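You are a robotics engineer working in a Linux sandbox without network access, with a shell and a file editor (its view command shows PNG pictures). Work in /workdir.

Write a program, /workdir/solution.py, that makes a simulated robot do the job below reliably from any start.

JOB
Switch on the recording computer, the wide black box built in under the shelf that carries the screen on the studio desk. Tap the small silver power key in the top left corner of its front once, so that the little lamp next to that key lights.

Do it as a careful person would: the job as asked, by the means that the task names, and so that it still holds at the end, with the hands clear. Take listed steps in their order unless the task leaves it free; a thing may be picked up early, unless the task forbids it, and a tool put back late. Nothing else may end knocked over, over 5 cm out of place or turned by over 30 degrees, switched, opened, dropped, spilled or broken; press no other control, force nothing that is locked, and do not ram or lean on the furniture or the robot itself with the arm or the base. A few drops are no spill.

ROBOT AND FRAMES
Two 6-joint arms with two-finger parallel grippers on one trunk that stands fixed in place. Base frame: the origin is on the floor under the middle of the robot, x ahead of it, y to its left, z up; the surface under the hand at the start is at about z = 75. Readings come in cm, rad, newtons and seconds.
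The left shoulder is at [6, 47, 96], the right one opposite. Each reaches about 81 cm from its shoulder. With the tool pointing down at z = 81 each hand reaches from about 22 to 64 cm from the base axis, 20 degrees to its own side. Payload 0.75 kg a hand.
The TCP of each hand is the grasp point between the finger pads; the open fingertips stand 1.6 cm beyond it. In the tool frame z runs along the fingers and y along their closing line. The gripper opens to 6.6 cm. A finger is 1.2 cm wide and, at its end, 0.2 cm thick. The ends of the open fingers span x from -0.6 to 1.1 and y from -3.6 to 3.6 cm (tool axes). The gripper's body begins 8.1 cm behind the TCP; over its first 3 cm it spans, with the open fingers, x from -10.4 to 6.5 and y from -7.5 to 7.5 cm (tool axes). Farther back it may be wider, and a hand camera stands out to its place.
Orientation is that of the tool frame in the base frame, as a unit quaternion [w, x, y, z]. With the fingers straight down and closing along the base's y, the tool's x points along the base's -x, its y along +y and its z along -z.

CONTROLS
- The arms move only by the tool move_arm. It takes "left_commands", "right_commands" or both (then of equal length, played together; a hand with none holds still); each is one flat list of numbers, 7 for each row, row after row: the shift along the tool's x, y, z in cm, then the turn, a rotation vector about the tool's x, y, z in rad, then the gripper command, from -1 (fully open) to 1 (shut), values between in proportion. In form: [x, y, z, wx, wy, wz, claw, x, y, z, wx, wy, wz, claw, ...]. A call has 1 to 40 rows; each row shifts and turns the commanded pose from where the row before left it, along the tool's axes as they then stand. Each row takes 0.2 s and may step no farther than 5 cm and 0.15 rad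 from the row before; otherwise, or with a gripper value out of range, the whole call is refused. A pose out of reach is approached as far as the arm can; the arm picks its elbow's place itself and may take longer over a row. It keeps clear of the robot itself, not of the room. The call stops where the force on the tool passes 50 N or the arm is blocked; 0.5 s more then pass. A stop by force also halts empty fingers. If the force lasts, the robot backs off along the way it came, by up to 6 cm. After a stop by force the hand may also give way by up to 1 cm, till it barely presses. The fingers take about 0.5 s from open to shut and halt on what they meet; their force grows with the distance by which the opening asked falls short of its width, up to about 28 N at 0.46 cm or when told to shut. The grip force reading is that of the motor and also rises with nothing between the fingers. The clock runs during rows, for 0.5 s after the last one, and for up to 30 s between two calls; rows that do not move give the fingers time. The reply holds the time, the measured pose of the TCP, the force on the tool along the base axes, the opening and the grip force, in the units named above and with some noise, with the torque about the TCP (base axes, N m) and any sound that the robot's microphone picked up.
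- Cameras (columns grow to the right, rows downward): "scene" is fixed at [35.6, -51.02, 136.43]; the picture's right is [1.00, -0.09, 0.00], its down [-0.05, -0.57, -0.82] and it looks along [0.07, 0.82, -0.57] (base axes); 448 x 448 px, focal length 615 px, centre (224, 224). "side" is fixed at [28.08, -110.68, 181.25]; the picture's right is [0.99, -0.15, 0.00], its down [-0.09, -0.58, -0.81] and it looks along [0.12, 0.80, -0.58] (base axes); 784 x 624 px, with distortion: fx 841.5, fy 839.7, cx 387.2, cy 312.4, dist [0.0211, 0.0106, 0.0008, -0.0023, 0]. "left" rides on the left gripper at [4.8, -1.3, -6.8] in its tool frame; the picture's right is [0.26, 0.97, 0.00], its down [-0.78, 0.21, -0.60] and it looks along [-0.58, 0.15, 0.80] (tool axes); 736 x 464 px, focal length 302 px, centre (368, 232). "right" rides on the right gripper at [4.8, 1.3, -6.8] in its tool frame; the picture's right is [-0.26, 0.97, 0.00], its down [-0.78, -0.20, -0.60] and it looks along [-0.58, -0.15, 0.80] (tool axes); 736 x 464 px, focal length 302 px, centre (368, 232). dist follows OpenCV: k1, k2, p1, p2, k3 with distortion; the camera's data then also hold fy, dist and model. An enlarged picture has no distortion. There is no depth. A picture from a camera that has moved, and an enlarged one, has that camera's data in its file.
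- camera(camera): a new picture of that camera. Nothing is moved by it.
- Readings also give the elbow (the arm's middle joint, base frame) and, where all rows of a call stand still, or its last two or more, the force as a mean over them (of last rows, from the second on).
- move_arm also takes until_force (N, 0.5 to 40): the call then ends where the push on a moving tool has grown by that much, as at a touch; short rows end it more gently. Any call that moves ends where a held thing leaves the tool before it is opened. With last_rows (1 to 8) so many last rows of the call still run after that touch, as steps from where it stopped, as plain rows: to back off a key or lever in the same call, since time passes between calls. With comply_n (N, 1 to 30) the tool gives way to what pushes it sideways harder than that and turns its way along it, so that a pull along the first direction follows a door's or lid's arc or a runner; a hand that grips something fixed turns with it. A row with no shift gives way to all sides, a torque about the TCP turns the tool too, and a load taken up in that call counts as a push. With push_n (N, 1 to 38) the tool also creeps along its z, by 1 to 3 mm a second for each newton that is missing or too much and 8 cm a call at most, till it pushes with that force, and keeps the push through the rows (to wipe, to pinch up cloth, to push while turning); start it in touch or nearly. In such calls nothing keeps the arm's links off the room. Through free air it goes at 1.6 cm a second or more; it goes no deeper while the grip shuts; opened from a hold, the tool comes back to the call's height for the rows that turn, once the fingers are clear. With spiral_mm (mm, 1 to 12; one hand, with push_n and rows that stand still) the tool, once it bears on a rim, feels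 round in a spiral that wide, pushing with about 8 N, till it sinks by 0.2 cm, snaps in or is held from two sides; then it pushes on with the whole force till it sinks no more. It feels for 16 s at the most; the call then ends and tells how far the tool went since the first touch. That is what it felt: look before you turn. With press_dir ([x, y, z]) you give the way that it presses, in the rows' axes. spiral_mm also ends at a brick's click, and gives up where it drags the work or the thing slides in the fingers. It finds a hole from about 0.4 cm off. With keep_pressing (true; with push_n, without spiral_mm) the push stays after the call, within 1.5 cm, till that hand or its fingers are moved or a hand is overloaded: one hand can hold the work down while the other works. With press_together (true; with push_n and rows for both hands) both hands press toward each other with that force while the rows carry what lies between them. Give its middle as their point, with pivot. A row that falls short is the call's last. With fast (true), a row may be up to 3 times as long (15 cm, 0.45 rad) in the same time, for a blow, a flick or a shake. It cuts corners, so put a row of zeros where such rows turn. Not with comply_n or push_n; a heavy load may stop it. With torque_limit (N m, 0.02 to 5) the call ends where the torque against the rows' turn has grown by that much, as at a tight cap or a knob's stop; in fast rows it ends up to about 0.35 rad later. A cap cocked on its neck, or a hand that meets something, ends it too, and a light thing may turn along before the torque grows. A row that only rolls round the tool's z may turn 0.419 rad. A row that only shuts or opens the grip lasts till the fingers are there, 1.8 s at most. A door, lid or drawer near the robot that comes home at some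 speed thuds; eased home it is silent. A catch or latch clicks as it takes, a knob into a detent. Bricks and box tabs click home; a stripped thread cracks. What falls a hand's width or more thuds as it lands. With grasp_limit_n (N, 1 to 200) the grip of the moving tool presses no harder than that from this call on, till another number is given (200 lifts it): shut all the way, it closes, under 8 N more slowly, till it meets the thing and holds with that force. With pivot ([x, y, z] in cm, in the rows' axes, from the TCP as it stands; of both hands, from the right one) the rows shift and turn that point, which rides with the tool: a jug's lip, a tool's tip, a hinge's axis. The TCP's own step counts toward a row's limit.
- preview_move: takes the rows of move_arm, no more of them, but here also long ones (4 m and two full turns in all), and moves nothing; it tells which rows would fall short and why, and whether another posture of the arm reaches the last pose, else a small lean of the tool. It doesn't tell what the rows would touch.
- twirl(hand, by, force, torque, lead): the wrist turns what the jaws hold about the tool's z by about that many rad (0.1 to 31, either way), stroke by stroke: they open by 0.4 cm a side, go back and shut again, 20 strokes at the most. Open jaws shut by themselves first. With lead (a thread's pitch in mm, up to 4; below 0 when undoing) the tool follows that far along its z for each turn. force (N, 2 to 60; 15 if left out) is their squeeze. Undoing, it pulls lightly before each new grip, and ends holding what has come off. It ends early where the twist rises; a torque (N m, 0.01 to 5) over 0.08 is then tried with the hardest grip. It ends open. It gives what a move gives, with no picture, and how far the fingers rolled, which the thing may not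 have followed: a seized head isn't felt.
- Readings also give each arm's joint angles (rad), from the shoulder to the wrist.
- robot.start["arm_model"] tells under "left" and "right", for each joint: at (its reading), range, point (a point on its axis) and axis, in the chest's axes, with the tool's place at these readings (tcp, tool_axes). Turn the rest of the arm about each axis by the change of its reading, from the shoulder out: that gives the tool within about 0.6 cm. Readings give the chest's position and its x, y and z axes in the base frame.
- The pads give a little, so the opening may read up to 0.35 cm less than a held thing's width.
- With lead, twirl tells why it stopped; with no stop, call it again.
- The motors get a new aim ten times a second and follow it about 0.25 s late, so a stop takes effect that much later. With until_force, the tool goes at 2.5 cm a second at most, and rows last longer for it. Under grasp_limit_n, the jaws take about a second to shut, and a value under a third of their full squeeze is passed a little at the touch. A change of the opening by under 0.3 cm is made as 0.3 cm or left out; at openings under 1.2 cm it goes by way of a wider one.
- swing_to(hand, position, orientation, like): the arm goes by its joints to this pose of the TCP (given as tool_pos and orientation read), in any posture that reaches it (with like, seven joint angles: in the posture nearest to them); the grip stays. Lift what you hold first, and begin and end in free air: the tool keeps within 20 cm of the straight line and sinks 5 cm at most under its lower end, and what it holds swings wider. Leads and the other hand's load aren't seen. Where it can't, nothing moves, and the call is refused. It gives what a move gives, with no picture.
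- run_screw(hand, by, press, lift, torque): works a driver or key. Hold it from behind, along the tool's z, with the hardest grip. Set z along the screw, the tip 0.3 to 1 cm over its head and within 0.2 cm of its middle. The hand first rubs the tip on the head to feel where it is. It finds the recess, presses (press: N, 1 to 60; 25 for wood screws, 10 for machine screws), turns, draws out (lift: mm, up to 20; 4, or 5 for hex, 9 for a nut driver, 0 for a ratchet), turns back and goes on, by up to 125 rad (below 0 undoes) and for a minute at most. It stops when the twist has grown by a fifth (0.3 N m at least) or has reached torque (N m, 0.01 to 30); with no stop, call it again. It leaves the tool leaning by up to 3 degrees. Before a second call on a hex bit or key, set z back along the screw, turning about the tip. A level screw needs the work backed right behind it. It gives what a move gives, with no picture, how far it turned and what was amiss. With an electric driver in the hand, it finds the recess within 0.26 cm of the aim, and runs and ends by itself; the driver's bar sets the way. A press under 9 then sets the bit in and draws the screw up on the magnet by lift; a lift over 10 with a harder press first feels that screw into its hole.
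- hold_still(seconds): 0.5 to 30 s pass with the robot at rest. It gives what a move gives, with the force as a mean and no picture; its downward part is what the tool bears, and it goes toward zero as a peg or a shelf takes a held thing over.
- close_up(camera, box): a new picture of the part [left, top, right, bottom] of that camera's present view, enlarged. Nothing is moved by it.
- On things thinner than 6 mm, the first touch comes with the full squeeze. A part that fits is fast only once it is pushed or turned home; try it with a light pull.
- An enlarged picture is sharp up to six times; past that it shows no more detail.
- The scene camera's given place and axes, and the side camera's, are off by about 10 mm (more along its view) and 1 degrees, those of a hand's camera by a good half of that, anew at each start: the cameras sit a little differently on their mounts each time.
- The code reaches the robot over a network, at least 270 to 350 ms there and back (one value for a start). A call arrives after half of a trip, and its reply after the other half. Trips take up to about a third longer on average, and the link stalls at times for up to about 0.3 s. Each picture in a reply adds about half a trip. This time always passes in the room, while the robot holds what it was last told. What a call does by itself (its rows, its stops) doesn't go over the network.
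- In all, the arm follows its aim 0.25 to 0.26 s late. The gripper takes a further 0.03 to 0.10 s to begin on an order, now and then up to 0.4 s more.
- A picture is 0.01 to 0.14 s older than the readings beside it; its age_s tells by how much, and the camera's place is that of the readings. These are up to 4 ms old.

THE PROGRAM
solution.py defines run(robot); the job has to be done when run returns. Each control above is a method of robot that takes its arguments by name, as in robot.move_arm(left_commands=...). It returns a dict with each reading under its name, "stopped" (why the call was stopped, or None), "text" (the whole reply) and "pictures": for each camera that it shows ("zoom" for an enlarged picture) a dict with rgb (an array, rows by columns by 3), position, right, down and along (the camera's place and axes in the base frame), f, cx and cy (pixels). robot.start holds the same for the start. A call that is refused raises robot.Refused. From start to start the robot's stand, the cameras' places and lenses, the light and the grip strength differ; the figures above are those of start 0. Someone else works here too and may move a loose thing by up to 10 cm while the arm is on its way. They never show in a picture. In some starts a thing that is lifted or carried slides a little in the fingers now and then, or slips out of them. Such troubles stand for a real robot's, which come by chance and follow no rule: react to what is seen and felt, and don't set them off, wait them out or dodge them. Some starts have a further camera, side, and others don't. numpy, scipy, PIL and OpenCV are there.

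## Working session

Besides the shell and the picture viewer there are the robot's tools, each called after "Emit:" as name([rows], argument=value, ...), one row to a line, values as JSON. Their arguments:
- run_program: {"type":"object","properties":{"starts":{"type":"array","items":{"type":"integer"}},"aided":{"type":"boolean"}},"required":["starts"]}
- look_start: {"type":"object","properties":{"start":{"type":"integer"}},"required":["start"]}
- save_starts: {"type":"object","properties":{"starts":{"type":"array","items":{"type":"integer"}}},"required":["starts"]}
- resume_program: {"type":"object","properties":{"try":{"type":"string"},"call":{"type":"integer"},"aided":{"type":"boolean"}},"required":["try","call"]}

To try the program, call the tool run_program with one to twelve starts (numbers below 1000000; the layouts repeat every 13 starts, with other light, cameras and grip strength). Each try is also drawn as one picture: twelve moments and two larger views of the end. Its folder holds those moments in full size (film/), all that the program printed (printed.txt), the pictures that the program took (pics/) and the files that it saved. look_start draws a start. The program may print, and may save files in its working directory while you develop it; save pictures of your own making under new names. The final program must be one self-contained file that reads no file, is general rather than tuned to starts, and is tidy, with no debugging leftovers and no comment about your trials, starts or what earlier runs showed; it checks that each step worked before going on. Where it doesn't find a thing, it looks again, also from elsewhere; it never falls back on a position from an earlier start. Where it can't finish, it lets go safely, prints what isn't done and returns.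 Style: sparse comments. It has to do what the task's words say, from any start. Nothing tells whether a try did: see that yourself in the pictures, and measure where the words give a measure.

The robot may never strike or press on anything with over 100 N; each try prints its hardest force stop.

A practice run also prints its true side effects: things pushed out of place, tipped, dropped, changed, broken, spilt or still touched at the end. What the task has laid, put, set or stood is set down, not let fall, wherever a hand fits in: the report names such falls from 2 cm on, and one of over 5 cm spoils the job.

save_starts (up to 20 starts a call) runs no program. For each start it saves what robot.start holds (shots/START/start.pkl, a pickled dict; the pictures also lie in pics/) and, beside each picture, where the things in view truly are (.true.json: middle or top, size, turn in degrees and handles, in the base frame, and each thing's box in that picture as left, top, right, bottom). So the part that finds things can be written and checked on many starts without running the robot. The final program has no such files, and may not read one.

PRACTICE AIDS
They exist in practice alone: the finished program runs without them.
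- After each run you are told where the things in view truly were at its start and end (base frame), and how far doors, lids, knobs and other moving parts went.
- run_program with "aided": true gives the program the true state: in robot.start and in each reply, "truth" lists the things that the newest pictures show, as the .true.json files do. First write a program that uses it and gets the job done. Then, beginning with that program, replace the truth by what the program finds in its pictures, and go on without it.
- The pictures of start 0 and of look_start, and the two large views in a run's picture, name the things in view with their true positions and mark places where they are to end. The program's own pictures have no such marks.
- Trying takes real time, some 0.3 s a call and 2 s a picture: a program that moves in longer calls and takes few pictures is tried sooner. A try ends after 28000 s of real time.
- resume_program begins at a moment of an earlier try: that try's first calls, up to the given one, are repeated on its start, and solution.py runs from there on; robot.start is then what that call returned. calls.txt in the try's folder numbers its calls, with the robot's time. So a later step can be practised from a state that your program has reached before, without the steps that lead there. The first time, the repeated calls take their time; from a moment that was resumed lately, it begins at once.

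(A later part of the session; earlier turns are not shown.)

```bash
cd /workdir && cat main.py && cat dev.py
```

```text
"""Switch on the recording computer by tapping its power key with the shut fingers.

Lengths are in cm. The front frame has its origin on the key's face, x into the box,
y to the left and z up.
"""
from collections import namedtuple
from functools import partial
from itertools import product

import cv2
import numpy as np
from scipy.optimize import least_squares
from scipy.spatial.transform import Rotation

PLATE = 0.7
# Small marks on the computer's front: their middle in the front frame, width and height.
MARKS = {
    "key": ((0.05, 0.0, 0.0), (1.8, 1.3)),
    "key label": ((PLATE, 0.1, -1.2), (2.0, 0.5)),
    "lamp": ((0.55, -2.95, 0.3), (0.65, 0.65)),
    "upper screw": ((PLATE, 3.0, 2.9), (0.5, 0.5)),
    "lower screw": ((PLATE, 3.0, -8.0), (0.5, 0.5)),
    "switch label": ((PLATE, -7.95, -2.9), (0.85, 0.5)),
    "switch lamp": ((0.55, -10.45, -4.0), (0.65, 0.65)),
    "gain label": ((PLATE, -16.0, -2.45), (1.8, 0.4)),
    "monitor label": ((PLATE, -23.5, -2.45), (1.8, 0.4)),
    "phones label": ((PLATE, -31.0, -2.45), (1.8, 0.4)),
    "far screw": ((PLATE, -43.0, -8.0), (0.5, 0.5)),
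}
# Boxes (x, y and z spans) to keep off: shelf, screen foot, shelf wall, plate, other controls, desk.
FURNITURE = [
    ((-1.6, 20), (-50, 7), (4.6, 6.6)),
    ((2.5, 20), (-50, -4), (6.6, 8)),
    ((-1.6, 20), (5, 7), (-10, 5)),
    ((PLATE, 20), (-50, 5), (-10, 5)),
    ((-3, 1), (-34, -6.5), (-7, -2.5)),
    ((-40, 20), (-50, 20), (-12, -8)),
]
# The desk microphone's radius by height.
MICROPHONE = np.array([(-9.5, 5), (-8, 5), (-7.9, 0.75), (4.9, 0.75), (5, 1.25), (8.1, 1.25),
                       (8.2, 2.2), (12.5, 3.5), (18.4, 2)])
# The shut hand in tool axes: finger roots, rail, motor, camera bracket.
HAND_BOXES = [
    ((-2.3, 2.8), (-2.9, 2.9), (-8.1, -4.4)),
    ((-2.6, 1.6), (-7.5, 7.5), (-10, -8)),
    ((-3.6, 3.0), (-4.0, 4.0), (-14, -8)),
    ((-11.5, -6.2), (-2.3, 2.3), (-13.6, -8.6)),
]
FINGER_CORNER = np.array([0.85, 0.0, 1.6])
TIP = np.array([0.15, 0.0, 1.6])
# Where to look over the desk from: hand, yaw, pitch and height.
OUTLOOKS = [("right", 20, 48, 100), ("right", 5, 52, 105), ("right", 40, 45, 98),
            ("left", -20, 48, 100), ("right", -20, 48, 100), ("left", 10, 48, 100)]
# Where to face the front from: the tip's distance, and yaw, pitch and roll.
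CLOSE_LOOKS = [(18, (12, 18, 25)), (18, (18, 24, 25)), (19, (5, 24, 10)), (20, (14, 12, 35))]
# Under load the tip slides away from its own shoulder, so it meets the key a little off the middle.
AIM = {"right": np.array([0, -0.3, 0.1]), "left": np.array([0, 0.1, 0.05])}
TAP_DEPTHS = (0.35, 0.55, 0.75)
COST_LIMIT = 8
OPEN, SHUT = -1, 1


class Trouble(Exception):
    """A step did not work."""


class Frame(namedtuple("Frame", "origin axes")):
    def out(self, points):
        return np.asarray(points, float) @ self.axes.T + self.origin

    def into(self, points):
        return (np.asarray(points, float) - self.origin) @ self.axes

    @property
    def yaw(self):
        return np.degrees(np.arctan2(self.axes[1, 0], self.axes[0, 0]))


class View(namedtuple("View", "rgb frame f centre")):
    def project(self, points):
        local = self.frame.into(points)
        return local[..., :2] / np.maximum(local[..., 2:], 1e-3) * self.f + self.centre

    def flatten(self, points):
        """The picture's colours at a grid of points, and which of them are in the picture."""
        pixels = self.project(points)
        inside = ((pixels >= 0) & (pixels <= np.array(self.rgb.shape[1::-1]) - 1)).all(-1)
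        return sample(self.rgb, pixels), inside


def view_of(picture):
    axes = Rotation.from_matrix(np.column_stack([picture[k] for k in ("right", "down", "along")]))
    frame = Frame(np.array(picture["position"]), axes.as_matrix())
    return View(picture["rgb"], frame, picture["f"], np.array([picture["cx"], picture["cy"]]) - 0.5)


def turn(vector):
    return Rotation.from_rotvec(vector).as_matrix()


def upright(origin, yaw):
    return Frame(np.asarray(origin, float), turn([0, 0, np.radians(yaw)]))


def grid(xs, ys, zs):
    return np.stack(np.meshgrid(xs, ys, zs, indexing="ij"), -1).squeeze()


def blur(image, sigma):
    return cv2.GaussianBlur(image, (0, 0), sigma)


def log_light(image):
    return np.log(image.astype(np.float32) + 12)


def sample(image, pixels):
    pixels = np.clip(pixels, -1, 2000).astype(np.float32)
    return cv2.remap(image, pixels, None, cv2.INTER_LINEAR, borderMode=cv2.BORDER_REPLICATE)


def sketch_front(step):
    """A rough drawing of the front as seen from above, and the place of its first pixel."""
    points = grid(0, np.arange(-36, 6, step), np.arange(-12, 3, step))
    y, z = points[..., 1], points[..., 2]
    light = (z < -9.3) | (y > 4.8)
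    light |= (abs(y) < 0.9) & (abs(z + 0.5) < 0.9)
    light |= (abs(y + 8) < 0.5) & (abs(z + 5.5) < 2)
    for knob in (-16, -23.5, -31):
        light |= np.hypot((y - knob) / 1.3, (z + 4.9) / 1.8) < 1
    return blur(light.astype(np.float32), 1), points[0, 0]


def search_front(view):
    """The upright front frame whose drawing matches the view best."""
    step = 0.3
    sketch, corner = sketch_front(step)
    light = view._replace(rgb=blur(log_light(view.rgb.mean(2)), 0.8))
    ys, zs = np.arange(-70, 45, step), np.arange(68, 93, step) - view.frame.origin[2]

    def match(distance, yaw):
        ahead = upright(view.frame.origin, yaw)
        flat, inside = light.flatten(ahead.out(grid(distance, ys, zs)))
        flat[~inside] = flat[inside].mean() if inside.any() else 0
        scores = cv2.matchTemplate(flat, sketch, cv2.TM_CCOEFF_NORMED)
        i, j = np.unravel_index(scores.argmax(), scores.shape)
        return scores[i, j], distance, yaw, ahead.out([distance - PLATE, ys[i], zs[j]] - corner)

    def best(distances, yaws):
        return max((match(d, a) for d in distances for a in yaws), key=lambda m: m[0])

    _, distance, yaw, _ = best(np.arange(20, 56, 2), np.arange(-20, 21, 5))
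    _, _, yaw, key = best(distance + np.arange(-2, 2.1, 0.5), yaw + np.arange(-4.5, 5, 1.5))
    return upright(key, yaw)


def find_spots(view, front):
    """What stands out on the plate: rows of y, z, width and height."""
    step = 0.05
    ys, zs = np.arange(-47, 8, step), np.arange(-12, 7, step)
    flat, inside = view.flatten(front.out(grid(PLATE, ys, zs)))
    light = flat.max(2)
    contrast = blur(log_light(light), 0.8) - log_light(np.maximum(cv2.medianBlur(light, 61), 12))
    rim = cv2.dilate((~inside).astype(np.uint8), np.ones((5, 5))) > 0
    spots = []
    for level in (0.25, 0.4, 0.6, 0.9):
        mask = cv2.morphologyEx((contrast > level).astype(np.uint8), cv2.MORPH_CLOSE, np.ones((5, 1)))
        count, labels, boxes, _ = cv2.connectedComponentsWithStats(mask)
        for z, y, height, width, area in boxes[np.setdiff1d(np.arange(1, count), labels[rim])]:
            if area > max(20, 0.4 * width * height):
                spots.append([y + (width - 1) / 2, z + (height - 1) / 2, width, height])
    return np.reshape(spots, (-1, 4)) * step + [ys[0], zs[0], 0, 0]


def match_marks(view, front, reach, slack):
    """Pixels of the marks, under the shift of up to reach that explains most of them."""
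    spots = find_spots(view, front)
    eye = front.into(view.frame.origin)
    options = {}
    for name, (place, size) in MARKS.items():
        expected = (eye + (place - eye) * (PLATE - eye[0]) / (place[0] - eye[0]))[1:]
        pixel = np.linalg.norm(place - eye) / view.f
        misfit = (abs(spots[:, 2:] - size) / (0.08 + 0.12 * np.array(size) + 1.5 * pixel)).max(1)
        shifts = spots[:, :2] - expected
        fits = (misfit < 1) & (np.linalg.norm(shifts, axis=1) < reach)
        if fits.any():
            options[name] = shifts[fits], misfit[fits], spots[fits, :2]
    best, most = {}, 0
    for shift in [shift for shifts, _, _ in options.values() for shift in shifts]:
        found, score = {}, 0
        for name, (shifts, misfit, places) in options.items():
            cost = (np.linalg.norm(shifts - shift, axis=1) / slack) ** 2 + 0.4 * misfit
            if cost.min() < 1:
                found[name] = places[cost.argmin()]
                score += 1.5 - cost.min()
        if score > most:
            best, most = found, score
    return {name: view.project(front.out([PLATE, *place])) for name, place in best.items()}


def fit_front(view, guess, doubt, play):
    """Fit the front frame to the marks in view; the guess may be off by doubt cm and play degrees."""
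    def moved(x):
        return Frame(guess.origin + x[:3], turn(x[3:]) @ guess.axes)

    def errors(x, found):
        return view.project(moved(x).out([MARKS[name][0] for name in found])) - list(found.values())

    def residuals(x, found):
        return np.r_[errors(x, found).ravel() / 0.6, 2 * x[:3] / doubt, x[3:] / np.radians(play)]

    x = np.zeros(6)
    for reach, slack in ((doubt, min(doubt / 2, 1.0)), (0.8, 0.6), (0.5, 0.4)):
        found = match_marks(view, moved(x), reach, slack)
        if len(found) < 2:
            return guess, {}
        x = least_squares(residuals, x, loss="soft_l1", args=(found,)).x
    good = np.linalg.norm(errors(x, found), axis=1) < 1.8
    return moved(x), {name: found[name] for name, ok in zip(found, good) if ok}


def finger_outline(width):
    """Points on the fingers' edges in the tool frame, and the edges' directions there."""
    points, directions = [], []
    for side in (-1, 1):
        corner = FINGER_CORNER + [0, side * (width / 2 - 0.05), 0]
        edges = [(corner + [0, side * 0.08, 0], [0.56, side * 1.07, -2.6], 14)]
        if width > 1:
            edges += [(corner, [-1.04, 0, 0], 6), (corner - [1.04, 0, 0], [-0.24, 0, -2.6], 12)]
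        for start, run, count in edges:
            points += list(start + np.outer((np.arange(count) + 0.7) / (count + 0.4), run))
            directions += [run] * count
    return np.array(points), np.array(directions)


def fit_mount(shots):
    """The camera's true frame on the hand, and the share of the fingers' outline that agrees.

    shots holds (view, opening) pairs whose views carry the nominal frame in tool axes.
    """
    nominal = shots[0][0].frame
    outlines = [(view, blur(log_light(view.rgb), 1), *finger_outline(width)) for view, width in shots]

    def moved(x):
        return Frame(nominal.origin + x[:3], nominal.axes @ turn(x[3:]))

    def trace(view, points, directions):
        pixels = view.project(points)
        along = view.project(points + 0.01 * directions) - pixels
        return pixels, along[..., ::-1] * [1, -1] / np.linalg.norm(along, axis=-1, keepdims=True)

    def step_across(light, pixels, across):
        return np.linalg.norm(sample(light, pixels + across) - sample(light, pixels - across), axis=-1)

    def support(shifts):
        total = 0
        for view, light, points, directions in outlines:
            pixels, normals = trace(view, points - shifts[:, None], directions)
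            total += np.tanh(step_across(light, pixels, 2.5 * normals) / 0.4).sum(1)
        return total

    def residuals(x, edges):
        gaps = [((view._replace(frame=moved(x)).project(points) - seen) * normals).sum(1)
                for view, points, seen, normals in edges]
        return np.concatenate(gaps + [x[3:] / 0.015])

    sideways = np.arange(-2, 2.01, 0.1)
    shifts = grid(sideways, sideways, np.arange(-2.7, 2.71, 0.3)).reshape(-1, 3) @ nominal.axes.T
    scores = np.concatenate([support(part) for part in np.array_split(shifts, 20)])
    x = np.r_[shifts[scores.argmax()], 0, 0, 0]
    for span in (6, 4, 3):
        offsets = np.arange(-span, span + 0.1, 0.25)[:, None]
        edges = []
        for view, light, points, directions in outlines:
            pixels, normals = trace(view._replace(frame=moved(x)), points, directions)
            steps = step_across(light, pixels[:, None] + offsets * normals[:, None], normals[:, None])
            edges.append((view, points, pixels + offsets[steps.argmax(1)] * normals, normals))
        fit = least_squares(residuals, x, loss="cauchy", f_scale=0.5, args=(edges,))
        x = fit.x
    return moved(x), np.mean(abs(fit.fun) < 1)


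def find_microphone(view, front):
    """Where the microphone's dark foot and stem stand in the front frame, and how well they show."""
    light = view._replace(rgb=blur(log_light(view.rgb.mean(2)), 0.8))
    places = grid(np.arange(-26, 2, 0.25), np.arange(-14, 22, 0.25), 0)
    sight = (places - front.into(view.frame.origin)) * [1, 1, 0]
    across = np.cross(sight, [0, 0, 1]) / (np.linalg.norm(sight, axis=-1, keepdims=True) + 1e-6)

    def darker(inner, outer):
        (a, seen_a), (b, seen_b) = (light.flatten(front.out(places + p)) for p in (inner, outer))
        return np.tanh((b - a) / 0.4) * (seen_a & seen_b)

    spokes = [np.array([np.cos(a), np.sin(a), 0]) for a in np.arange(24) * np.pi / 12]
    foot = np.mean([darker(4 * s - [0, 0, 8.7], 6.2 * s - [0, 0, 8.7]) for s in spokes], 0)
    stem = np.mean([np.minimum(*(darker([0, 0, z], s * across + [0, 0, z]) for s in (-1.3, 1.3)))
                    for z in range(-4, 5)], 0)
    scores = blur(0.65 * foot + 0.35 * stem, 1.5)
    return places.reshape(-1, 3)[scores.argmax(), :2], scores.max()


def lamp_glow(view, front):
    """How much bluer the plate is close round the lamp than farther out."""
    offsets = grid(0, *[np.linspace(-1.5, 1.5, 61)] * 2)
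    flat, _ = view.flatten(front.out(MARKS["lamp"][0] + offsets))
    blue = blur(log_light(flat[..., 2]) - log_light(flat[..., 0]), 1.5)
    radius = np.linalg.norm(offsets, axis=-1)
    return np.percentile(blue[abs(radius - 0.6) < 0.1], 65) - np.median(blue[radius > 1.3])


def attitude(yaw, pitch, roll=0):
    """Tool axes for fingers turned left by yaw and down by pitch, in degrees."""
    return Rotation.from_euler("ZYZ", [yaw, 90 + pitch, roll], degrees=True).as_matrix()


def heading(lean):
    """The way the fingertip travels, in the front frame: squarer to the key than the fingers point."""
    return attitude(lean[0] / 2, lean[1])[:, 2]


def tip_at(point, axes):
    return Frame(np.asarray(point, float) - axes @ TIP, axes)


def rows_between(start, goal, grip, step):
    spin = Rotation.from_matrix(start.axes.T @ goal.axes).as_rotvec()
    shift = start.into(goal.origin)
    count = int(np.ceil(max(np.linalg.norm(shift) / step, np.linalg.norm(spin) / 0.08, 1)))
    return [[*shift @ turn(spin * i / count) / count, *spin / count, grip] for i in range(count)]


def hand_points(side):
    camera_y = (0.0, 2.6) if side == "right" else (-2.6, 0.0)
    boxes = HAND_BOXES + [((3, 6.6), camera_y, (-9, -6.2))]
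    return np.vstack([grid(*(np.linspace(*span, 5) for span in box)).reshape(-1, 3) for box in boxes])


def clearance(points, microphone):
    """Least distance of points in the front frame from the furniture and the microphone."""
    gaps = [np.linalg.norm(points - np.clip(points, *np.transpose(box)), axis=1).min() for box in FURNITURE]
    heights = np.arange(MICROPHONE[0, 0], MICROPHONE[-1, 0], 0.5)
    outside = np.linalg.norm(points[:, :2] - microphone, axis=1)[:, None] - np.interp(heights, *MICROPHONE.T)
    return min(*gaps, np.hypot(np.maximum(outside, 0), points[:, 2:] - heights).min())


def spare_reach(model, chest, tip, axes):
    """How much farther the forearm could stretch, with the upper arm leaning out to its stop."""
    shoulder, elbow, wrist = (np.array(model["point"][i]) for i in (1, 3, 5))
    upper = turn(np.multiply(model["axis"][1], model["range"][1][1] - model["at"][1])) @ (elbow - shoulder)
    wanted = chest.into(tip - axes[:, 2] * (np.linalg.norm(model["tcp"] - wrist) + TIP[2])) - shoulder
    needed = np.hypot(np.hypot(*wanted[:2]) - np.hypot(*upper[:2]), wanted[2] - upper[2])
    return np.linalg.norm(wrist - elbow) - needed


def choose_lean(hand, front, microphone):
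    """The least cost in room, reach and slant for this hand at the key, and the attitude that has it."""
    start = hand.robot.start
    chest = Frame(np.array(start["chest position"]), np.transpose(start["chest axes"]))
    body = hand_points(hand.side) - TIP

    def cost(lean):
        axes, way = attitude(*lean), heading(lean)
        room = min(clearance(body @ axes.T + depth * way, microphone) for depth in (0.4, -2.5, -6, -11))
        if room < 0.3:
            return np.inf
        reach = spare_reach(start["arm_model"][hand.side], chest, front.origin, front.axes @ axes)
        slant = max(lean[0] - 16, 0) / 12
        return np.exp(-room / 0.6) + np.exp((0.9 - reach) / 0.6) + slant ** 2 + 0.002 * lean[2]

    return min((cost(lean), lean) for lean in product(range(0, 41, 2), (10, 15, 20), range(0, 76, 15)))


class Hand:
    """One arm. Moves count from the measured pose, which cancels the joints' steady lag."""

    def __init__(self, robot, side):
        self.robot, self.side = robot, side
        self.reading = robot.start
        self.grip = OPEN
        self.mount = None
        self.way_back = []
        self.attempts = 0

    @property
    def pose(self):
        w, x, y, z = self.reading[f"{self.side}_orientation"]
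        axes = Rotation.from_quat([x, y, z, w]).as_matrix()
        return Frame(np.array(self.reading[f"{self.side}_tool_pos"]), axes)

    @property
    def tip(self):
        return self.pose.out(TIP)

    @property
    def joints(self):
        return list(self.reading[f"{self.side}_joint angles"])

    def play(self, rows, **options):
        self.reading = self.robot.move_arm(**{f"{self.side}_commands": np.ravel(rows).tolist()}, **options)

    def check(self, goal):
        if self.reading["stopped"]:
            raise Trouble(f"the {self.side} hand was stopped ({self.reading['stopped']})")
        if np.linalg.norm(self.pose.origin - goal.origin) > 6:
            raise Trouble(f"the {self.side} hand fell short")

    def move(self, goal, step=2.5):
        self.play(rows_between(self.pose, goal, self.grip, step))
        self.check(goal)

    def swing(self, goal, like):
        x, y, z, w = Rotation.from_matrix(goal.axes).as_quat().tolist()
        self.reading = self.robot.swing_to(hand=self.side, position=goal.origin.tolist(),
                                           orientation=[w, x, y, z], like=like)
        self.check(goal)

    def withdraw(self):
        while self.way_back:
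            self.way_back.pop()()

    def set_grip(self, grip):
        self.grip = grip
        self.play([[0] * 6 + [grip]] * 2)

    def look(self):
        view = view_of(self.robot.camera(camera=self.side)["pictures"][self.side])
        if self.mount is None:
            return view
        return view._replace(frame=Frame(self.pose.out(self.mount.origin), self.pose.axes @ self.mount.axes))

    def calibrate(self):
        """Find the camera's true seat from the outline of the fingers, open and then shut."""
        self.mount, shots = None, []
        for grip in (OPEN, SHUT):
            self.set_grip(grip)
            view = self.look()
            on_hand = Frame(self.pose.into(view.frame.origin), self.pose.axes.T @ view.frame.axes)
            shots.append((view._replace(frame=on_hand), self.reading[f"{self.side}_width"]))
        mount, agreement = fit_mount(shots)
        if agreement > 0.65 and shots[-1][1] < 0.3:
            self.mount = mount


class Lookout:
    """Watches with the scene camera whether the microphone is moved."""

    def __init__(self, robot, desk):
        self.robot, self.desk = robot, desk
        self.place, self.certainty = self.look()

    def look(self):
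        return find_microphone(view_of(self.robot.camera(camera="scene")["pictures"]["scene"]), self.desk)

    def check(self):
        place, certainty = self.look()
        if min(certainty, self.certainty) > 0.55 and np.linalg.norm(place - self.place) > 2.5:
            raise Trouble("the microphone was moved")


def survey(hands):
    """Look over the desk, from one place after another, for the front and the microphone."""
    for side, yaw, pitch, height in OUTLOOKS:
        hand = hands[side]
        hand.grip = SHUT
        hand.move(Frame(np.array([34, hand.pose.origin[1], height]), attitude(yaw, pitch)))
        view = hand.look()
        front, marks = fit_front(view, search_front(view), 9.5, 4)
        if len(marks) >= 6:
            microphone, certainty = find_microphone(view, front)
            if certainty > 0.4:
                return front, microphone
    raise Trouble("the computer's front and the microphone before it were not found")


def stand_ready(hand, idle, desk, lane):
    """Draw both hands back, park the idle one and calibrate the other over the bare desk."""
    down = attitude(desk.yaw, 88)
    for each in (hand, idle):
        x, y, z = desk.into(each.pose.origin)
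        each.move(Frame(desk.out([min(x, -29), y, z]), down))
    x, y, z = desk.into(idle.pose.origin)
    idle.move(Frame(desk.out([x, max(y, 24) if idle.side == "left" else min(y, lane - 33), z]), down))
    for aside in (-2, -5, 1):
        hand.move(Frame(desk.out([-29, lane + aside, 9]), down))
        hand.calibrate()
        if hand.mount is not None:
            return
    raise Trouble("the fingertips were not made out in the hand's camera")


def face_front(hand, desk, lane):
    """Swing the hand up before the computer and find the front in its own camera."""
    poses = [tip_at(desk.out([-gap, lane, 6]), desk.axes @ attitude(*lean)) for gap, lean in CLOSE_LOOKS]
    hand.way_back.append(partial(hand.swing, hand.pose, hand.joints))
    hand.swing(poses[0], hand.joints[:4] + [0, 0, 0])
    hand.way_back.append(partial(hand.move, poses[0], 1.2))
    for pose in poses:
        if pose is not poses[0]:
            hand.move(pose)
        front, marks = fit_front(hand.look(), desk, 5, 4)
        if len(marks) >= 5:
            return front
    raise Trouble("the computer's front was not found from close by")


def before_key(hand, front, lean, gap):
    return tip_at(front.out(AIM[hand.side] - gap * heading(lean)), front.axes @ attitude(*lean))


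def read_lamp(hand, front, lean):
    """Stand back until the lamp is in plain view; return whether it is lit, and the corrected front."""
    for gap in (13, 15, 18):
        hand.move(before_key(hand, front, lean, gap), 0.8)
        view = hand.look()
        fitted, marks = fit_front(view, front, 2.5, 2)
        lit = lamp_glow(view, fitted) > 0.3
        if len(marks) >= 4 and (lit or "lamp" in marks):
            return lit, fitted
    raise Trouble("the lamp was not made out")


def close_in(hand, front, lean):
    """Steer the tip up to the key by sight; return the corrected front, or None if it is not lined up."""
    seen_from = 13
    for gap in (9, 6, 4, 2.5):
        hand.move(before_key(hand, front, lean, gap), 0.8)
        fitted, marks = fit_front(hand.look(), front, 0.8, 0.7)
        if len(marks) >= 2:
            front, seen_from = fitted, gap
        elif seen_from - gap > 4:
            return None
    aim, way = front.out(AIM[hand.side]), front.axes @ heading(lean)
    for gap in (1.8, 1.5, 1.2):
        hand.move(tip_at(aim - gap * way, hand.pose.axes), 0.4)
        if np.linalg.norm(np.cross(aim - hand.tip, way)) < 0.25:
            return front
    return None


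def tap(hand, front, lean, depth):
    """One brisk stroke, a short rest and a straight release, so that the key is worked just once."""
    aim, way = front.out(AIM[hand.side]), front.axes @ heading(lean)
    # Joint friction makes the hand sink as it turns back, so it lifts once it is off the key.
    deep, free, clear = (tip_at(aim + along * way + [0, 0, lift], hand.pose.axes)
                         for along, lift in ((depth, 0), (depth - 2, 0), (depth - 4, 1)))
    hand.play(rows_between(hand.pose, deep, SHUT, 1.4) + 2 * rows_between(deep, deep, SHUT, 1)
              + rows_between(deep, free, SHUT, 0.7) + rows_between(free, clear, SHUT, 1.4))


def light_lamp(hand, front, lean, lookout):
    """Tap the key, and try a little deeper only while the lamp is seen to stay dark."""
    hand.way_back.append(partial(hand.move, before_key(hand, front, lean, 14), 0.8))
    lit, front = read_lamp(hand, front, lean)
    for depth in TAP_DEPTHS:
        if lit:
            break
        lookout.check()
        lined_up = close_in(hand, front, lean)
        if lined_up is not None:
            tap(hand, lined_up, lean, depth)
        lit, front = read_lamp(hand, front, lean)
    if not lit:
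        raise Trouble("the lamp stayed dark")


def switch_on(robot, hands):
    front, microphone = survey(hands)
    desk = upright(front.origin, front.yaw)
    lookout = Lookout(robot, desk)
    costs = {hand: choose_lean(hand, desk, microphone)[0] for hand in hands.values()}
    hand, idle = sorted(costs, key=lambda each: costs[each] + COST_LIMIT * each.attempts)
    if np.isinf(costs[hand]):
        raise Trouble("the microphone leaves no room for a hand at the key")
    hand.attempts += 1
    lane = min(microphone[1] - 12, -5)
    stand_ready(hand, idle, desk, lane)
    lookout.check()
    front = face_front(hand, desk, lane)
    cost, lean = choose_lean(hand, front, microphone)
    if cost > COST_LIMIT:
        raise Trouble(f"the key is out of the {hand.side} hand's reach")
    light_lamp(hand, front, lean, lookout)


def run(robot):
    hands = {side: Hand(robot, side) for side in ("right", "left")}

    def succeeds(step, *arguments):
        try:
            step(*arguments)
        except (Trouble, robot.Refused) as trouble:
            print(f"Broke off: {trouble}.")
            return False
        return True

    for _ in range(3):
        lit = succeeds(switch_on, robot, hands)
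        clear = all(succeeds(hand.withdraw) for hand in hands.values())
        if lit or not clear:
            break
    print("The recording computer is on." if lit else "Not done: the computer's lamp was not seen to light.")
    if not clear:
        print("Not done: the hand could not be drawn all the way back.")


import pickle, time
np.set_printoptions(precision=2, suppress=True, linewidth=200)
_run = run
LOG, TXT = [], []
def say(*a): TXT.append(' '.join(str(x) for x in a))
def wrap(name, show):
    f = globals()[name]
    def g(*a, **k):
        t = time.process_time(); r = f(*a, **k)
        say(name, show(a, r), f'{time.process_time()-t:.1f}s')
        if name in ('fit_front', 'fit_mount', 'find_microphone', 'search_front', 'lamp_glow'): LOG.append((name, plain(a), plain(r)))
        return r
    globals()[name] = g
def plain(x):
    return [plain(y) for y in x] if isinstance(x, (tuple, list)) else x
CUR = {}
def _ff(a, r):
    CUR['front'] = r[0]; h = CUR['hand']
    return f"key {r[0].origin} d {r[0].origin-a[1].origin} rot {np.degrees(Rotation.from_matrix(r[0].axes).as_rotvec())} tip {r[0].into(h.tip)} " + ''.join('x' if n in r[1] else '.' for n in MARKS)
wrap('fit_front', _ff)
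wrap('search_front', lambda a, r: r.origin)
wrap('fit_mount', lambda a, r: f'{r[0].origin} {r[1]:.2f}')
wrap('find_microphone', lambda a, r: r)
wrap('choose_lean', lambda a, r: (a[0].side, r))
if 'lamp_glow' in globals(): wrap('lamp_glow', lambda a, r: r)
_look, _play, _swing = Hand.look, Hand.play, Hand.swing
def look(self):
    CUR['hand'] = self; return _look(self)
def tell(self, tag):
    r, s = self.reading, self.side
    say('   ', tag, s, r['clock'], 'tip', CUR['front'].into(self.tip) if 'front' in CUR else self.tip, 'F', r[s+'_contact_force'], np.array(r[s+'_joint angles']), r['stopped'],
        [l for l in r['text'].split('\n') if not l.startswith(('left', 'right', 'chest', 'clock'))])
def play(self, rows, **o):
    _play(self, rows, **o); tell(self, f'TAP{len(rows)}' if o else 'move')
def swing(self, g, like):
    _swing(self, g, like); tell(self, 'swing')
Hand.look, Hand.play, Hand.swing = look, play, swing
def run(robot):
    try: _run(robot)
    finally:
        pickle.dump(LOG, open('log.pkl', 'wb')); open('log.txt', 'w').write('\n'.join(TXT)+'\n')
```

```bash
cd /workdir && cat mkexp3.py; cat /tmp/head3.py; tail -60 solution.py; cat summ.py; ls; ls runs 2>/dev/null | tail
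```

```text
# experiment for several starts: state is looked up by the tool position at the resume point
import sys,pickle,glob,re,numpy as np
T=[]
for d in sorted(glob.glob('runs/013_start*')):
    log=pickle.load(open(d+'/log.pkl','rb')); L=open(d+'/log.txt').read().split('\n')
    k=[i for i,l in enumerate(L) if 'TAP' in l][0]
    side=L[k].split()[1]; clock=float(L[k-1].split()[2])
    nf=sum(l.startswith('fit_front') for l in L[:k])
    fr=[r[0] for n,a,r in log if n=='fit_front'][nf-1]
    mo=[r[0] for n,a,r in log if n=='fit_mount'][-1]
    lean=eval(re.search(r'\(\d+, \d+, \d+\)',[l for l in L if l.startswith('choose_lean')][-1]).group())
    joints=[float(x) for x in L[k-1].split('] [')[1].split(']')[0].split()]
    call=[int(l.split()[0]) for l in open(d+'/calls.txt') if abs(float(l.split()[1])-clock)<0.31 and 'move' in l]
    print(d,side,lean,call,L[k].split('None')[1])
    T.append((side,joints,lean,[x.tolist() for x in fr],[x.tolist() for x in mo]))
open('solution.py','w').write(open('main_v5.py').read()+f'''
T={T!r}
def run(robot):
    np.set_printoptions(precision=2, suppress=True, linewidth=200)
    side,_,lean,fr,mo=min(T,key=lambda t:np.linalg.norm(np.subtract(robot.start[t[0]+'_joint angles'],t[1])))
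    hand = Hand(robot, side); hand.grip = SHUT
    front = Frame(*map(np.array,fr)); hand.mount = Frame(*map(np.array,mo))
    aim, way = front.out(AIM[hand.side]), front.axes @ heading(lean)
    print(side, lean, front.into(hand.tip))
'''+open(sys.argv[1]).read())
    rng = np.random.default_rng(1)
    state = False
    def trial(step, force, depth, dwell=0, rstep=1.6, lift=1):
        nonlocal state
        aim = front.out(AIM[hand.side] + rng.normal(0, [0.05, 0.08, 0.08]))
        for gap in (4, 2.5, 1.8):
            hand.move(tip_at(aim - gap * way, front.axes @ attitude(*lean)), 0.8)
        deep = tip_at(aim + depth * way, hand.pose.axes)
        press = rows_between(hand.pose, deep, SHUT, step) + [[0] * 6 + [1]] * dwell
        release = rows_between(deep, deep._replace(origin=deep.origin - 2 * way + [0, 0, lift]), SHUT, rstep)
        release += rows_between(deep, deep._replace(origin=deep.origin - 2 * way + [0, 0, 1 - lift]), SHUT, 1.4)
        hand.play(press + release, **(dict(until_force=force, last_rows=len(release)) if force else {}))
        t = hand.reading['text']
        row = t.split('touch in row ')[1].split(';')[0] if 'touch in row' in t else ''
        if hand.reading['stopped']: row = 'F' + hand.reading['stopped'].split(' N')[0][-3:].strip()
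        hand.move(tip_at(aim - (6 if lean[2] < 20 else 10) * way + [0, -(lean[2] > 20) * 2, 0.5], hand.pose.axes), 1.5)
        g = lamp_glow(hand.look(), front)
        now = g > 0.2
        out = f"{row}{'c' * t.count('click')}{('+' if now else '-') if now != state else ('L' if now else 'D')}{'?' if 0.1 < g < 0.4 else ''}"
        if t.count('click') > 1: print([l for l in t.split('\n') if 'click' in l])
        state = now
        return out
    def relean(new, head=None):
        nonlocal lean, way, front
        lean = new
        for gap in (9, 6, 4):
            hand.move(before_key(hand, front, lean, gap), 0.8)
        front, marks = fit_front(hand.look(), front, 1.2, 0.7)
        way = front.axes @ (heading(lean) if head is None else attitude(*head)[:, 2])
        return lean, head, len(marks)
def run(robot):
    hands = {side: Hand(robot, side) for side in ("right", "left")}

    def succeeds(step, *arguments):
        try:
            step(*arguments)
        except (Trouble, robot.Refused) as trouble:
            print(f"Broke off: {trouble}.")
            return False
        return True

    for _ in range(3):
        lit = succeeds(switch_on, robot, hands)
        clear = all(succeeds(hand.withdraw) for hand in hands.values())
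        if lit or not clear:
            break
    print("The recording computer is on." if lit else "Not done: the computer's lamp was not seen to light.")
    if not clear:
        print("Not done: the hand could not be drawn all the way back.")

T=[('left', [0.87, 1.03, 0.0, 1.14, -1.86, 0.83, 1.16], (2, 10, 60), [[63.223891993090774, 4.504775301362959, 84.68624332456788], [[0.9943184914801818, 0.10218190863284855, 0.029826080009343482], [-0.10239717749832113, 0.9947268155845976, 0.005777577113564007], [-0.029078437732328228, -0.008798858168765253, 0.9995384057423572]]], [[3.861182746184224, -0.9117578636374977, -6.339570725482252], [[0.24051246255756922, -0.7772623194515103, -0.5813923306299726], [0.9706174186728542, 0.19718960633640342, 0.13790607572452687], [0.007455328519827035, -0.5974776530664155, 0.8018509039484266]]]), ('right', [0.87, 0.91, 0.0, 1.45, 1.06, -0.86, -0.65], (16, 10, 0), [[59.955629252063154, -6.810777220681405, 83.68994312587176], [[0.9871563257449943, 0.15843279212321035, 0.02052897760936708], [-0.15779041289018056, 0.9870214120403588, -0.029848245740783035], [-0.02499148138043438, 0.026225608742209767, 0.9993436062258625]]], [[3.870716842300415, 0.3532549875185237, -5.700708858056813], [[-0.25872550623517904, -0.7688165299939299, -0.5847924893767384], [0.9659508115956843, -0.2056877824607569, -0.1569444670066941], [0.00037683018622633083, -0.6054863164056384, 0.7958556267593652]]]), ('right', [0.9, 1.01, 0.0, 1.13, 1.11, -0.56, -0.61], (18, 15, 15), [[60.4617646532053, 3.640009544490823, 84.42114724031461], [[0.997812062017, -0.06587543009107737, 0.00561396506028928], [0.0659770569048654, 0.9976124869618069, -0.020404749938439378], [-0.004256389967416307, 0.020730498503260086, 0.9997760397090196]]], [[3.7959122514005705, 1.0969619713297223, -6.253983863771527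], [[-0.2637250733440558, -0.7701415961318154, -0.5808020382171636], [0.9645023294173152, -0.21901421609246782, -0.14753992577595318], [-0.013577269174777428, -0.5990948965372189, 0.8005629036526826]]]), ('right', [0.86, 0.87, 0.0, 1.48, 1.11, -0.86, -0.66], (16, 10, 0), [[59.92931634360816, -8.211596603802885, 83.97633995027607], [[0.9816313017266622, 0.18684604272899866, 0.038581650909874685], [-0.1853311987115475, 0.9818732835958085, -0.03971399935696776], [-0.045302695886217305, 0.03183412127415455, 0.9984659505802603]]], [[4.225278208666242, 1.380912460145536, -5.479441138052307], [[-0.2501685572521411, -0.7735891591796454, -0.5822160301486992], [0.968196339956093, -0.19777240034757482, -0.1532381315351491], [0.0033970955251917084, -0.6020347917358989, 0.7984626286066899]]]), ('left', [0.89, 1.06, 0.0, 1.11, -1.76, 0.99, 1.04], (4, 10, 60), [[62.89690187535767, 7.537078148726379, 84.53686334151821], [[0.9998234924259382, -0.016491054297858916, 0.009001617707095955], [0.017125022277816364, 0.9969907500856051, -0.07560540890523025], [-0.007727716686313482, 0.07574621688168884, 0.9970971833391811]]], [[4.393907617596898, -1.2468751031416065, -6.324243837562117], [[0.24935162349291512, -0.7732517487400449, -0.5830141515708774], [0.9681835843624116, 0.21215737710000215, 0.13270190018684944], [0.021078776828852213, -0.5975541652540881, 0.8015514361255237]]]), ('left', [0.87, 1.03, 0.0, 1.14, -1.89, 0.84, 1.19], (0, 10, 60), [[63.296399423821114, 4.478667146156821, 84.64140749917314], [[0.9972689781549595, 0.07014862772995237, 0.023103143452083155], [-0.07041170620232454, 0.9974598016506628, 0.010776628447610438], [-0.02228849118806623, -0.012373928989002372, 0.9996750017090227]]], [[5.607020985408434, -1.3276897482684817, -7.629156472823942], [[0.2506772861091955, -0.7788478142696902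, -0.5749408495108477], [0.9680173904874264, 0.20790102463124885, 0.14042612175514402], [0.010160213720302595, -0.5917543799285336, 0.8060542933900635]]]), ('left', [0.96, 1.02, 0.0, 1.19, -1.68, 1.04, 1.15], (8, 10, 60), [[58.61305859987079, 6.058465285687722, 83.3568077645811], [[0.9980677217823664, 0.029741903218186438, 0.054554944130818975], [-0.03105180222863106, 0.9992456488332997, 0.023322068220279647], [-0.05382014784920914, -0.024971032831611645, 0.9982383679286284]]], [[4.176738811903592, -1.026909607005033, -5.879974582478926], [[0.24521019705772557, -0.7771119189916207, -0.5796283504281622], [0.9693568022524661, 0.2056674622358804, 0.134343905348645], [0.014810441782215605, -0.5948091797699607, 0.8037304837292174]]]), ('right', [0.9, 0.99, 0.0, 1.21, 0.96, -0.69, -0.75], (18, 10, 0), [[60.28411176145585, 2.207251909729894, 85.68534046915069], [[0.999261358212087, -0.02987336290186828, -0.02417271546739763], [0.030144835200001177, 0.9994856146907537, 0.010945087345926925], [0.0238333148113991, -0.01166568537114209, 0.9996478804508723]]], [[5.598472119120607, 0.855542803973742, -7.498791392538037], [[-0.263181614913956, -0.7758373203239489, -0.5734212151323295], [0.9647208979647843, -0.21595573322932587, -0.15058788236576282], [-0.0070018998352417, -0.5928233916420128, 0.8053020549587332]]]), ('right', [0.89, 0.9, 0.0, 1.46, 0.91, -0.84, -0.58], (18, 10, 0), [[58.75368608703032, -3.4914509911713107, 84.80216070526536], [[0.9973388096652025, 0.06888142371183949, -0.023888244033994088], [-0.06932474834432464, 0.9974271210598071, -0.01825424447469293], [0.0225694041258, 0.019861712961772297, 0.9995479650099993]]], [[5.397106353051542, 0.9717500983608897, -7.53920163994625], [[-0.2522102918480662, -0.7825801740445879, -0.5691732951204364], [0.9675804579251062, -0.21205935254428163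, -0.13718195376922643], [-0.013342643192237196, -0.5853196581277978, 0.8106928343594769]]]), ('left', [0.96, 1.0, 0.0, 1.22, -1.71, 1.01, 1.09], (8, 10, 60), [[58.88327795422611, 5.887891254080762, 83.7472301180753], [[0.9956028135147732, 0.07747166720714055, 0.05266097702866527], [-0.07489184856223677, 0.9959714522837472, -0.04931609529082701], [-0.0562694298922474, 0.04515536530633982, 0.9973939764424348]]], [[4.514683816874091, -0.5799300111981205, -7.2983440366212395], [[0.25604141809980746, -0.771183930688252, -0.5828534440711978], [0.9665566279414189, 0.21330299827705249, 0.1423731572612368], [0.014528496135275593, -0.5998142845700135, 0.8000073417324433]]])]
def run(robot):
    np.set_printoptions(precision=2, suppress=True, linewidth=200)
    side,_,lean,fr,mo=min(T,key=lambda t:np.linalg.norm(np.subtract(robot.start[t[0]+'_joint angles'],t[1])))
    hand = Hand(robot, side); hand.grip = SHUT
    front = Frame(*map(np.array,fr)); hand.mount = Frame(*map(np.array,mo))
    aim, way = front.out(AIM[hand.side]), front.axes @ heading(lean)
    print(side, lean, front.into(hand.tip))
    rng = np.random.default_rng(1)
    state = False
    def trial(step, force, depth, dwell=0, rstep=1.6, lift=1):
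        nonlocal state
        aim = front.out(AIM[hand.side] + rng.normal(0, [0.05, 0.08, 0.08]))
        for gap in (4, 2.5, 1.8):
            hand.move(tip_at(aim - gap * way, front.axes @ attitude(*lean)), 0.8)
        deep = tip_at(aim + depth * way, hand.pose.axes)
        press = rows_between(hand.pose, deep, SHUT, step) + [[0] * 6 + [1]] * dwell
        release = rows_between(deep, deep._replace(origin=deep.origin - 2 * way + [0, 0, lift]), SHUT, rstep)
        release += rows_between(deep, deep._replace(origin=deep.origin - 2 * way + [0, 0, 1 - lift]), SHUT, 1.4)
        hand.play(press + release, **(dict(until_force=force, last_rows=len(release)) if force else {}))
        t = hand.reading['text']
        row = t.split('touch in row ')[1].split(';')[0] if 'touch in row' in t else ''
        if hand.reading['stopped']: row = 'F' + hand.reading['stopped'].split(' N')[0][-3:].strip()
        hand.move(tip_at(aim - (6 if lean[2] < 20 else 10) * way + [0, -(lean[2] > 20) * 2, 0.5], hand.pose.axes), 1.5)
        g = lamp_glow(hand.look(), front)
        now = g > 0.2
        out = f"{row}{'c' * t.count('click')}{('+' if now else '-') if now != state else ('L' if now else 'D')}{'?' if 0.1 < g < 0.4 else ''}"
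        if t.count('click') > 1: print([l for l in t.split('\n') if 'click' in l])
        state = now
        return out
    def relean(new, head=None):
        nonlocal lean, way, front
        lean = new
        for gap in (9, 6, 4):
            hand.move(before_key(hand, front, lean, gap), 0.8)
        front, marks = fit_front(hand.look(), front, 1.2, 0.7)
        way = front.axes @ (heading(lean) if head is None else attitude(*head)[:, 2])
        return lean, head, len(marks)
    hand.move(before_key(hand, front, lean, 7), 0.8)
    print(*[f"{d:.1f}:" + ','.join(trial(1.5, 0, d, 0, 0.7, 0) for _ in range(4)) for d in np.arange(0.3, 0.95, 0.1)])
import sys,glob,pickle,re,cv2,numpy as np
import main as M
from mont import mont
np.set_printoptions(precision=2,suppress=True,linewidth=200)
def V(v): return M.View(v[0],M.Frame(*v[1]),v[2],v[3])
ims=[]
for d in sorted(sum([glob.glob(f'runs/{a}_start*') for a in sys.argv[1:]],[]),key=lambda s:(s[:8],int(s.split('start')[1]))):
    L=open(d+'/log.txt').read().split('\n')
    log=pickle.load(open(d+'/log.pkl','rb'))
    lean=[l for l in L if l.startswith('choose_lean')][-1:]
    lean=re.sub(r'np.float64\((\d+\.\d\d)\d*\)',r'\1',lean[0])[12:] if lean else ''
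    taps=[(L[i-1].split('tip ')[1].split(' F')[0], l[l.rindex('] ',0,len(l)-2):].replace('it went on from row','')) for i,l in enumerate(L) if 'TAP' in l]
    marks=[len(r[1]) for n,a,r in log if n=='fit_front']
    print(d[5:],lean,'mount',[round(float(r[1]),2) for n,a,r in log if n=='fit_mount'],'marks',marks,taps)
    g=[(a,r) for n,a,r in log if n=='lamp_glow']
    print('      ',' | '.join(str(np.ravel(r).round(2)) for a,r in g), '|', open(d+'/printed.txt').read().strip()[-200:])
    for a,r in (g[:1]+g[-1:]):
        v,f=V(a[0]),M.Frame(*a[1])
        flat,_=v.flatten(f.out(M.grid(0.55,np.arange(3,-7,-0.04),np.arange(3,-3,-0.04))))
        im=np.ascontiguousarray(flat.transpose(1,0,2)[...,::-1]); cv2.putText(im,d[9:],(4,14),0,0.5,(0,255,255)); ims.append(im)
mont(ims,6,'pics/z.png')
ba0.py
blob0.py
body.py
clr.py
dev.py
fing.py
k2.py
kin.py
main.py
main_try.py
main_v1.py
main_v2.py
main_v3.py
main_v4.py
main_v5.py
marg.py
mkexp.py
mkexp2.py
mkexp3.py
mont.py
mounts.py
obs.pkl
off.py
ov.py
pics
plan.py
reg.py
runs
shots
show.py
simview.py
solution.py
start0
summ.py
t1.py
t2.py
tbl.py
vis.py
watch.py
039_start208
040_start208
041_start211
042_start208
043_start211
044_start208
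045_start207
046_start214
047_start213
048_start209
```

```bash
cd /workdir && for d in runs/04[0-8]*; do echo $d; tail -n 6 $d/printed.txt | cut -c1-600; done; cat runs/013_start207/calls.txt | cut -c1-150 | head -50; ls runs/013_start207 runs/013_start207/pics
```

```text
runs/040_start208
('ajar', 0.4) c+ c- F50cD cD c+ c- c+ c- c+ c- c+ c- c+ c-
((18, 15, 15), (18, 15), 6) c+ cL? c- c+ c- F56c+? c- c+ c- F50cD cD c+ c- c+
((18, 15, 15), (0, 15), 5) c- c+ c- c+ c- cD c+ c- c+ c- c+ F50c- c+ c-
((18, 15, 15), (9.0, 0), 6) c+? c- c+? c- cD cD c+ c-? c+? c- c+ c- c+? c-
((18, 8, 15), None, 6) F50c+? c- c+ cL c- c+ c- F50cD cD c+ c- c+ c- F56cD?
((18, 22, 15), None, 5) cD F50cD cD c+ F50c- F50cD F50cD? F50cD cD c+ c- c+ c- c+
runs/041_start211
('ajar', 0.4) F50c+ c- c+ F50c- F50c+ c- c+ c- F50c+ c- c+ c- F50c+ F50c-
((4, 10, 60), (4, 10), 6) c+ c- c+ c- c+ c- c+ c- c+ c- c+ c- c+ c-
((4, 10, 60), (0, 10), 6) c+ c- c+ c- c+ F50cL cL c- c+ c- c+ c- c+ F50cL
((4, 10, 60), (2.0, 0), 5) cL c- c+ c- c+ c- c+ c- c+ c- c+ c- c+ c-
((4, 3, 60), None, 3) c+ c- c+ c- c+ c- c+ F50cL cL c- c+ c- c+ c-
((4, 17, 60), None, 4) c+ c- c+ c- F50c+ c- c+ c- c+ c- c+ c- F50c+ c-
runs/042_start208
right (18, 15, 15) [-1.7  -0.49  0.54]
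0.6 0 Counter({'c+': 29, 'c-': 29, 'F50c-?': 1, 'c+?': 1})
0.38 1 Counter({'c+': 26, 'c-': 20, 'F50c-': 5, 'F50cD': 4, 'cD': 3, 'F50c-?': 1, 'F50cL?': 1})
0.33 2 Counter({'c+': 25, 'c-': 23, 'cD': 4, 'F50cD': 2, 'F50c-': 2, 'F50c+?': 1, 'F50c-?': 1, 'F50cD?': 1, 'F65cD': 1})
runs/043_start211
left (4, 10, 60) [-1.77  0.03  0.31]
0.6 0 Counter({'c+': 30, 'c-': 30})
0.38 1 Counter({'c-': 29, 'c+': 28, 'F50c+': 1, 'F50cL': 1, 'cL': 1})
0.33 2 Counter({'c+': 29, 'c-': 29, 'F50cL': 2})
runs/044_start208
right (18, 15, 15) [-1.7  -0.49  0.54]
0.3:c+,-,+,L 0.4:cL,cL,c-,c+ 0.5:c-,c+,c-,c+ 0.6:c-,c+,c-,c+ 0.7:c-,c+,F50c-,c+ 0.8:c-,c+,F50c-,F50cD 0.9:F50cD?,F58cD,F53cD,F50cD
runs/045_start207
right (16, 10, 0) [-1.76 -0.55  0.32]
0.3:c+,L,L,L 0.4:c-,c+,-,+ 0.5:-,c+,c-,c+ 0.6:c-,c+,c-,c+ 0.7:c-,c+,c-,c+ 0.8:c-,c+,c-,c+ 0.9:F50c-,c+,c-,c+
runs/046_start214
right (18, 10, 0) [-1.68 -0.6   0.47]
0.3:+,c-,c+,c- 0.4:c+,c-,c+,c- 0.5:+,c-,c+,c- 0.6:c+,c-,c+,c- 0.7:c+,F50cL,cL,F50cL 0.8:F50cL,F50c-,F50c+,F50c- 0.9:F50c+,F50c-,F50c+,F50c-
runs/047_start213
left (8, 10, 60) [-1.73 -0.02  0.4 ]
0.3:c+,L,cL,cL 0.4:-,c+,L,cL 0.5:cL,cL,cL,c- 0.6:c+,c-,c+,c- 0.7:c+,c-,c+,c- 0.8:c+,c-,c+,c- 0.9:c+,c-,c+,c-
runs/048_start209
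right (16, 10, 0) [-1.73 -0.61  0.48]
0.3:D,D,D,D 0.4:D,D,D,D 0.5:D,D,c+,c- 0.6:+,c-,c+,c- 0.7:c+,c-,c+,c- 0.8:c+,c-,c+,c- 0.9:c+,c-,c+,c-
1 3.2 s move_arm
2 3.5 s camera
3 4.7 s camera
4 9.4 s move_arm
5 10.6 s move_arm
6 12.5 s move_arm
7 14.5 s move_arm
8 16.1 s move_arm
9 16.4 s camera
10 18.2 s move_arm
11 18.5 s camera
12 19.3 s camera
13 23.1 s swing_to
14 23.4 s camera
15 27.5 s move_arm
16 27.8 s camera
17 28.5 s camera
18 30.7 s move_arm
19 31.0 s camera
20 33.0 s move_arm
21 33.3 s camera
22 35.0 s move_arm
23 35.4 s camera
24 37.0 s move_arm
25 37.3 s camera
26 38.8 s move_arm
27 45.0 s move_arm
28 48.2 s move_arm
29 48.6 s camera
30 49.2 s camera
31 51.5 s move_arm
32 51.8 s camera
33 54.2 s move_arm
34 54.6 s camera
35 56.3 s move_arm
36 56.6 s camera
37 58.4 s move_arm
38 58.8 s camera
39 60.3 s move_arm
40 66.7 s move_arm
41 70.0 s move_arm
42 70.3 s camera
43 71.8 s move_arm
44 74.0 s move_arm
45 77.6 s swing_to
runs/013_start207:
calls.txt
film
film.png
log.pkl
log.txt
pics
printed.txt
solution.py

runs/013_start207/pics:
000_left.json
000_left.png
000_right.json
000_right.png
000_scene.json
000_scene.png
000_side.json
000_side.png
002_right.json
002_right.png
003_scene.json
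003_scene.png
011_right.json
011_right.png
013_right.json
013_right.png
014_scene.json
014_scene.png
016_right.json
016_right.png
019_right.json
019_right.png
020_scene.json
020_scene.png
022_right.json
022_right.png
024_right.json
024_right.png
027_right.json
027_right.png
029_right.json
029_right.png
034_right.json
034_right.png
035_scene.json
035_scene.png
037_right.json
037_right.png
040_right.json
040_right.png
042_right.json
042_right.png
044_right.json
044_right.png
050_right.json
050_right.png
```

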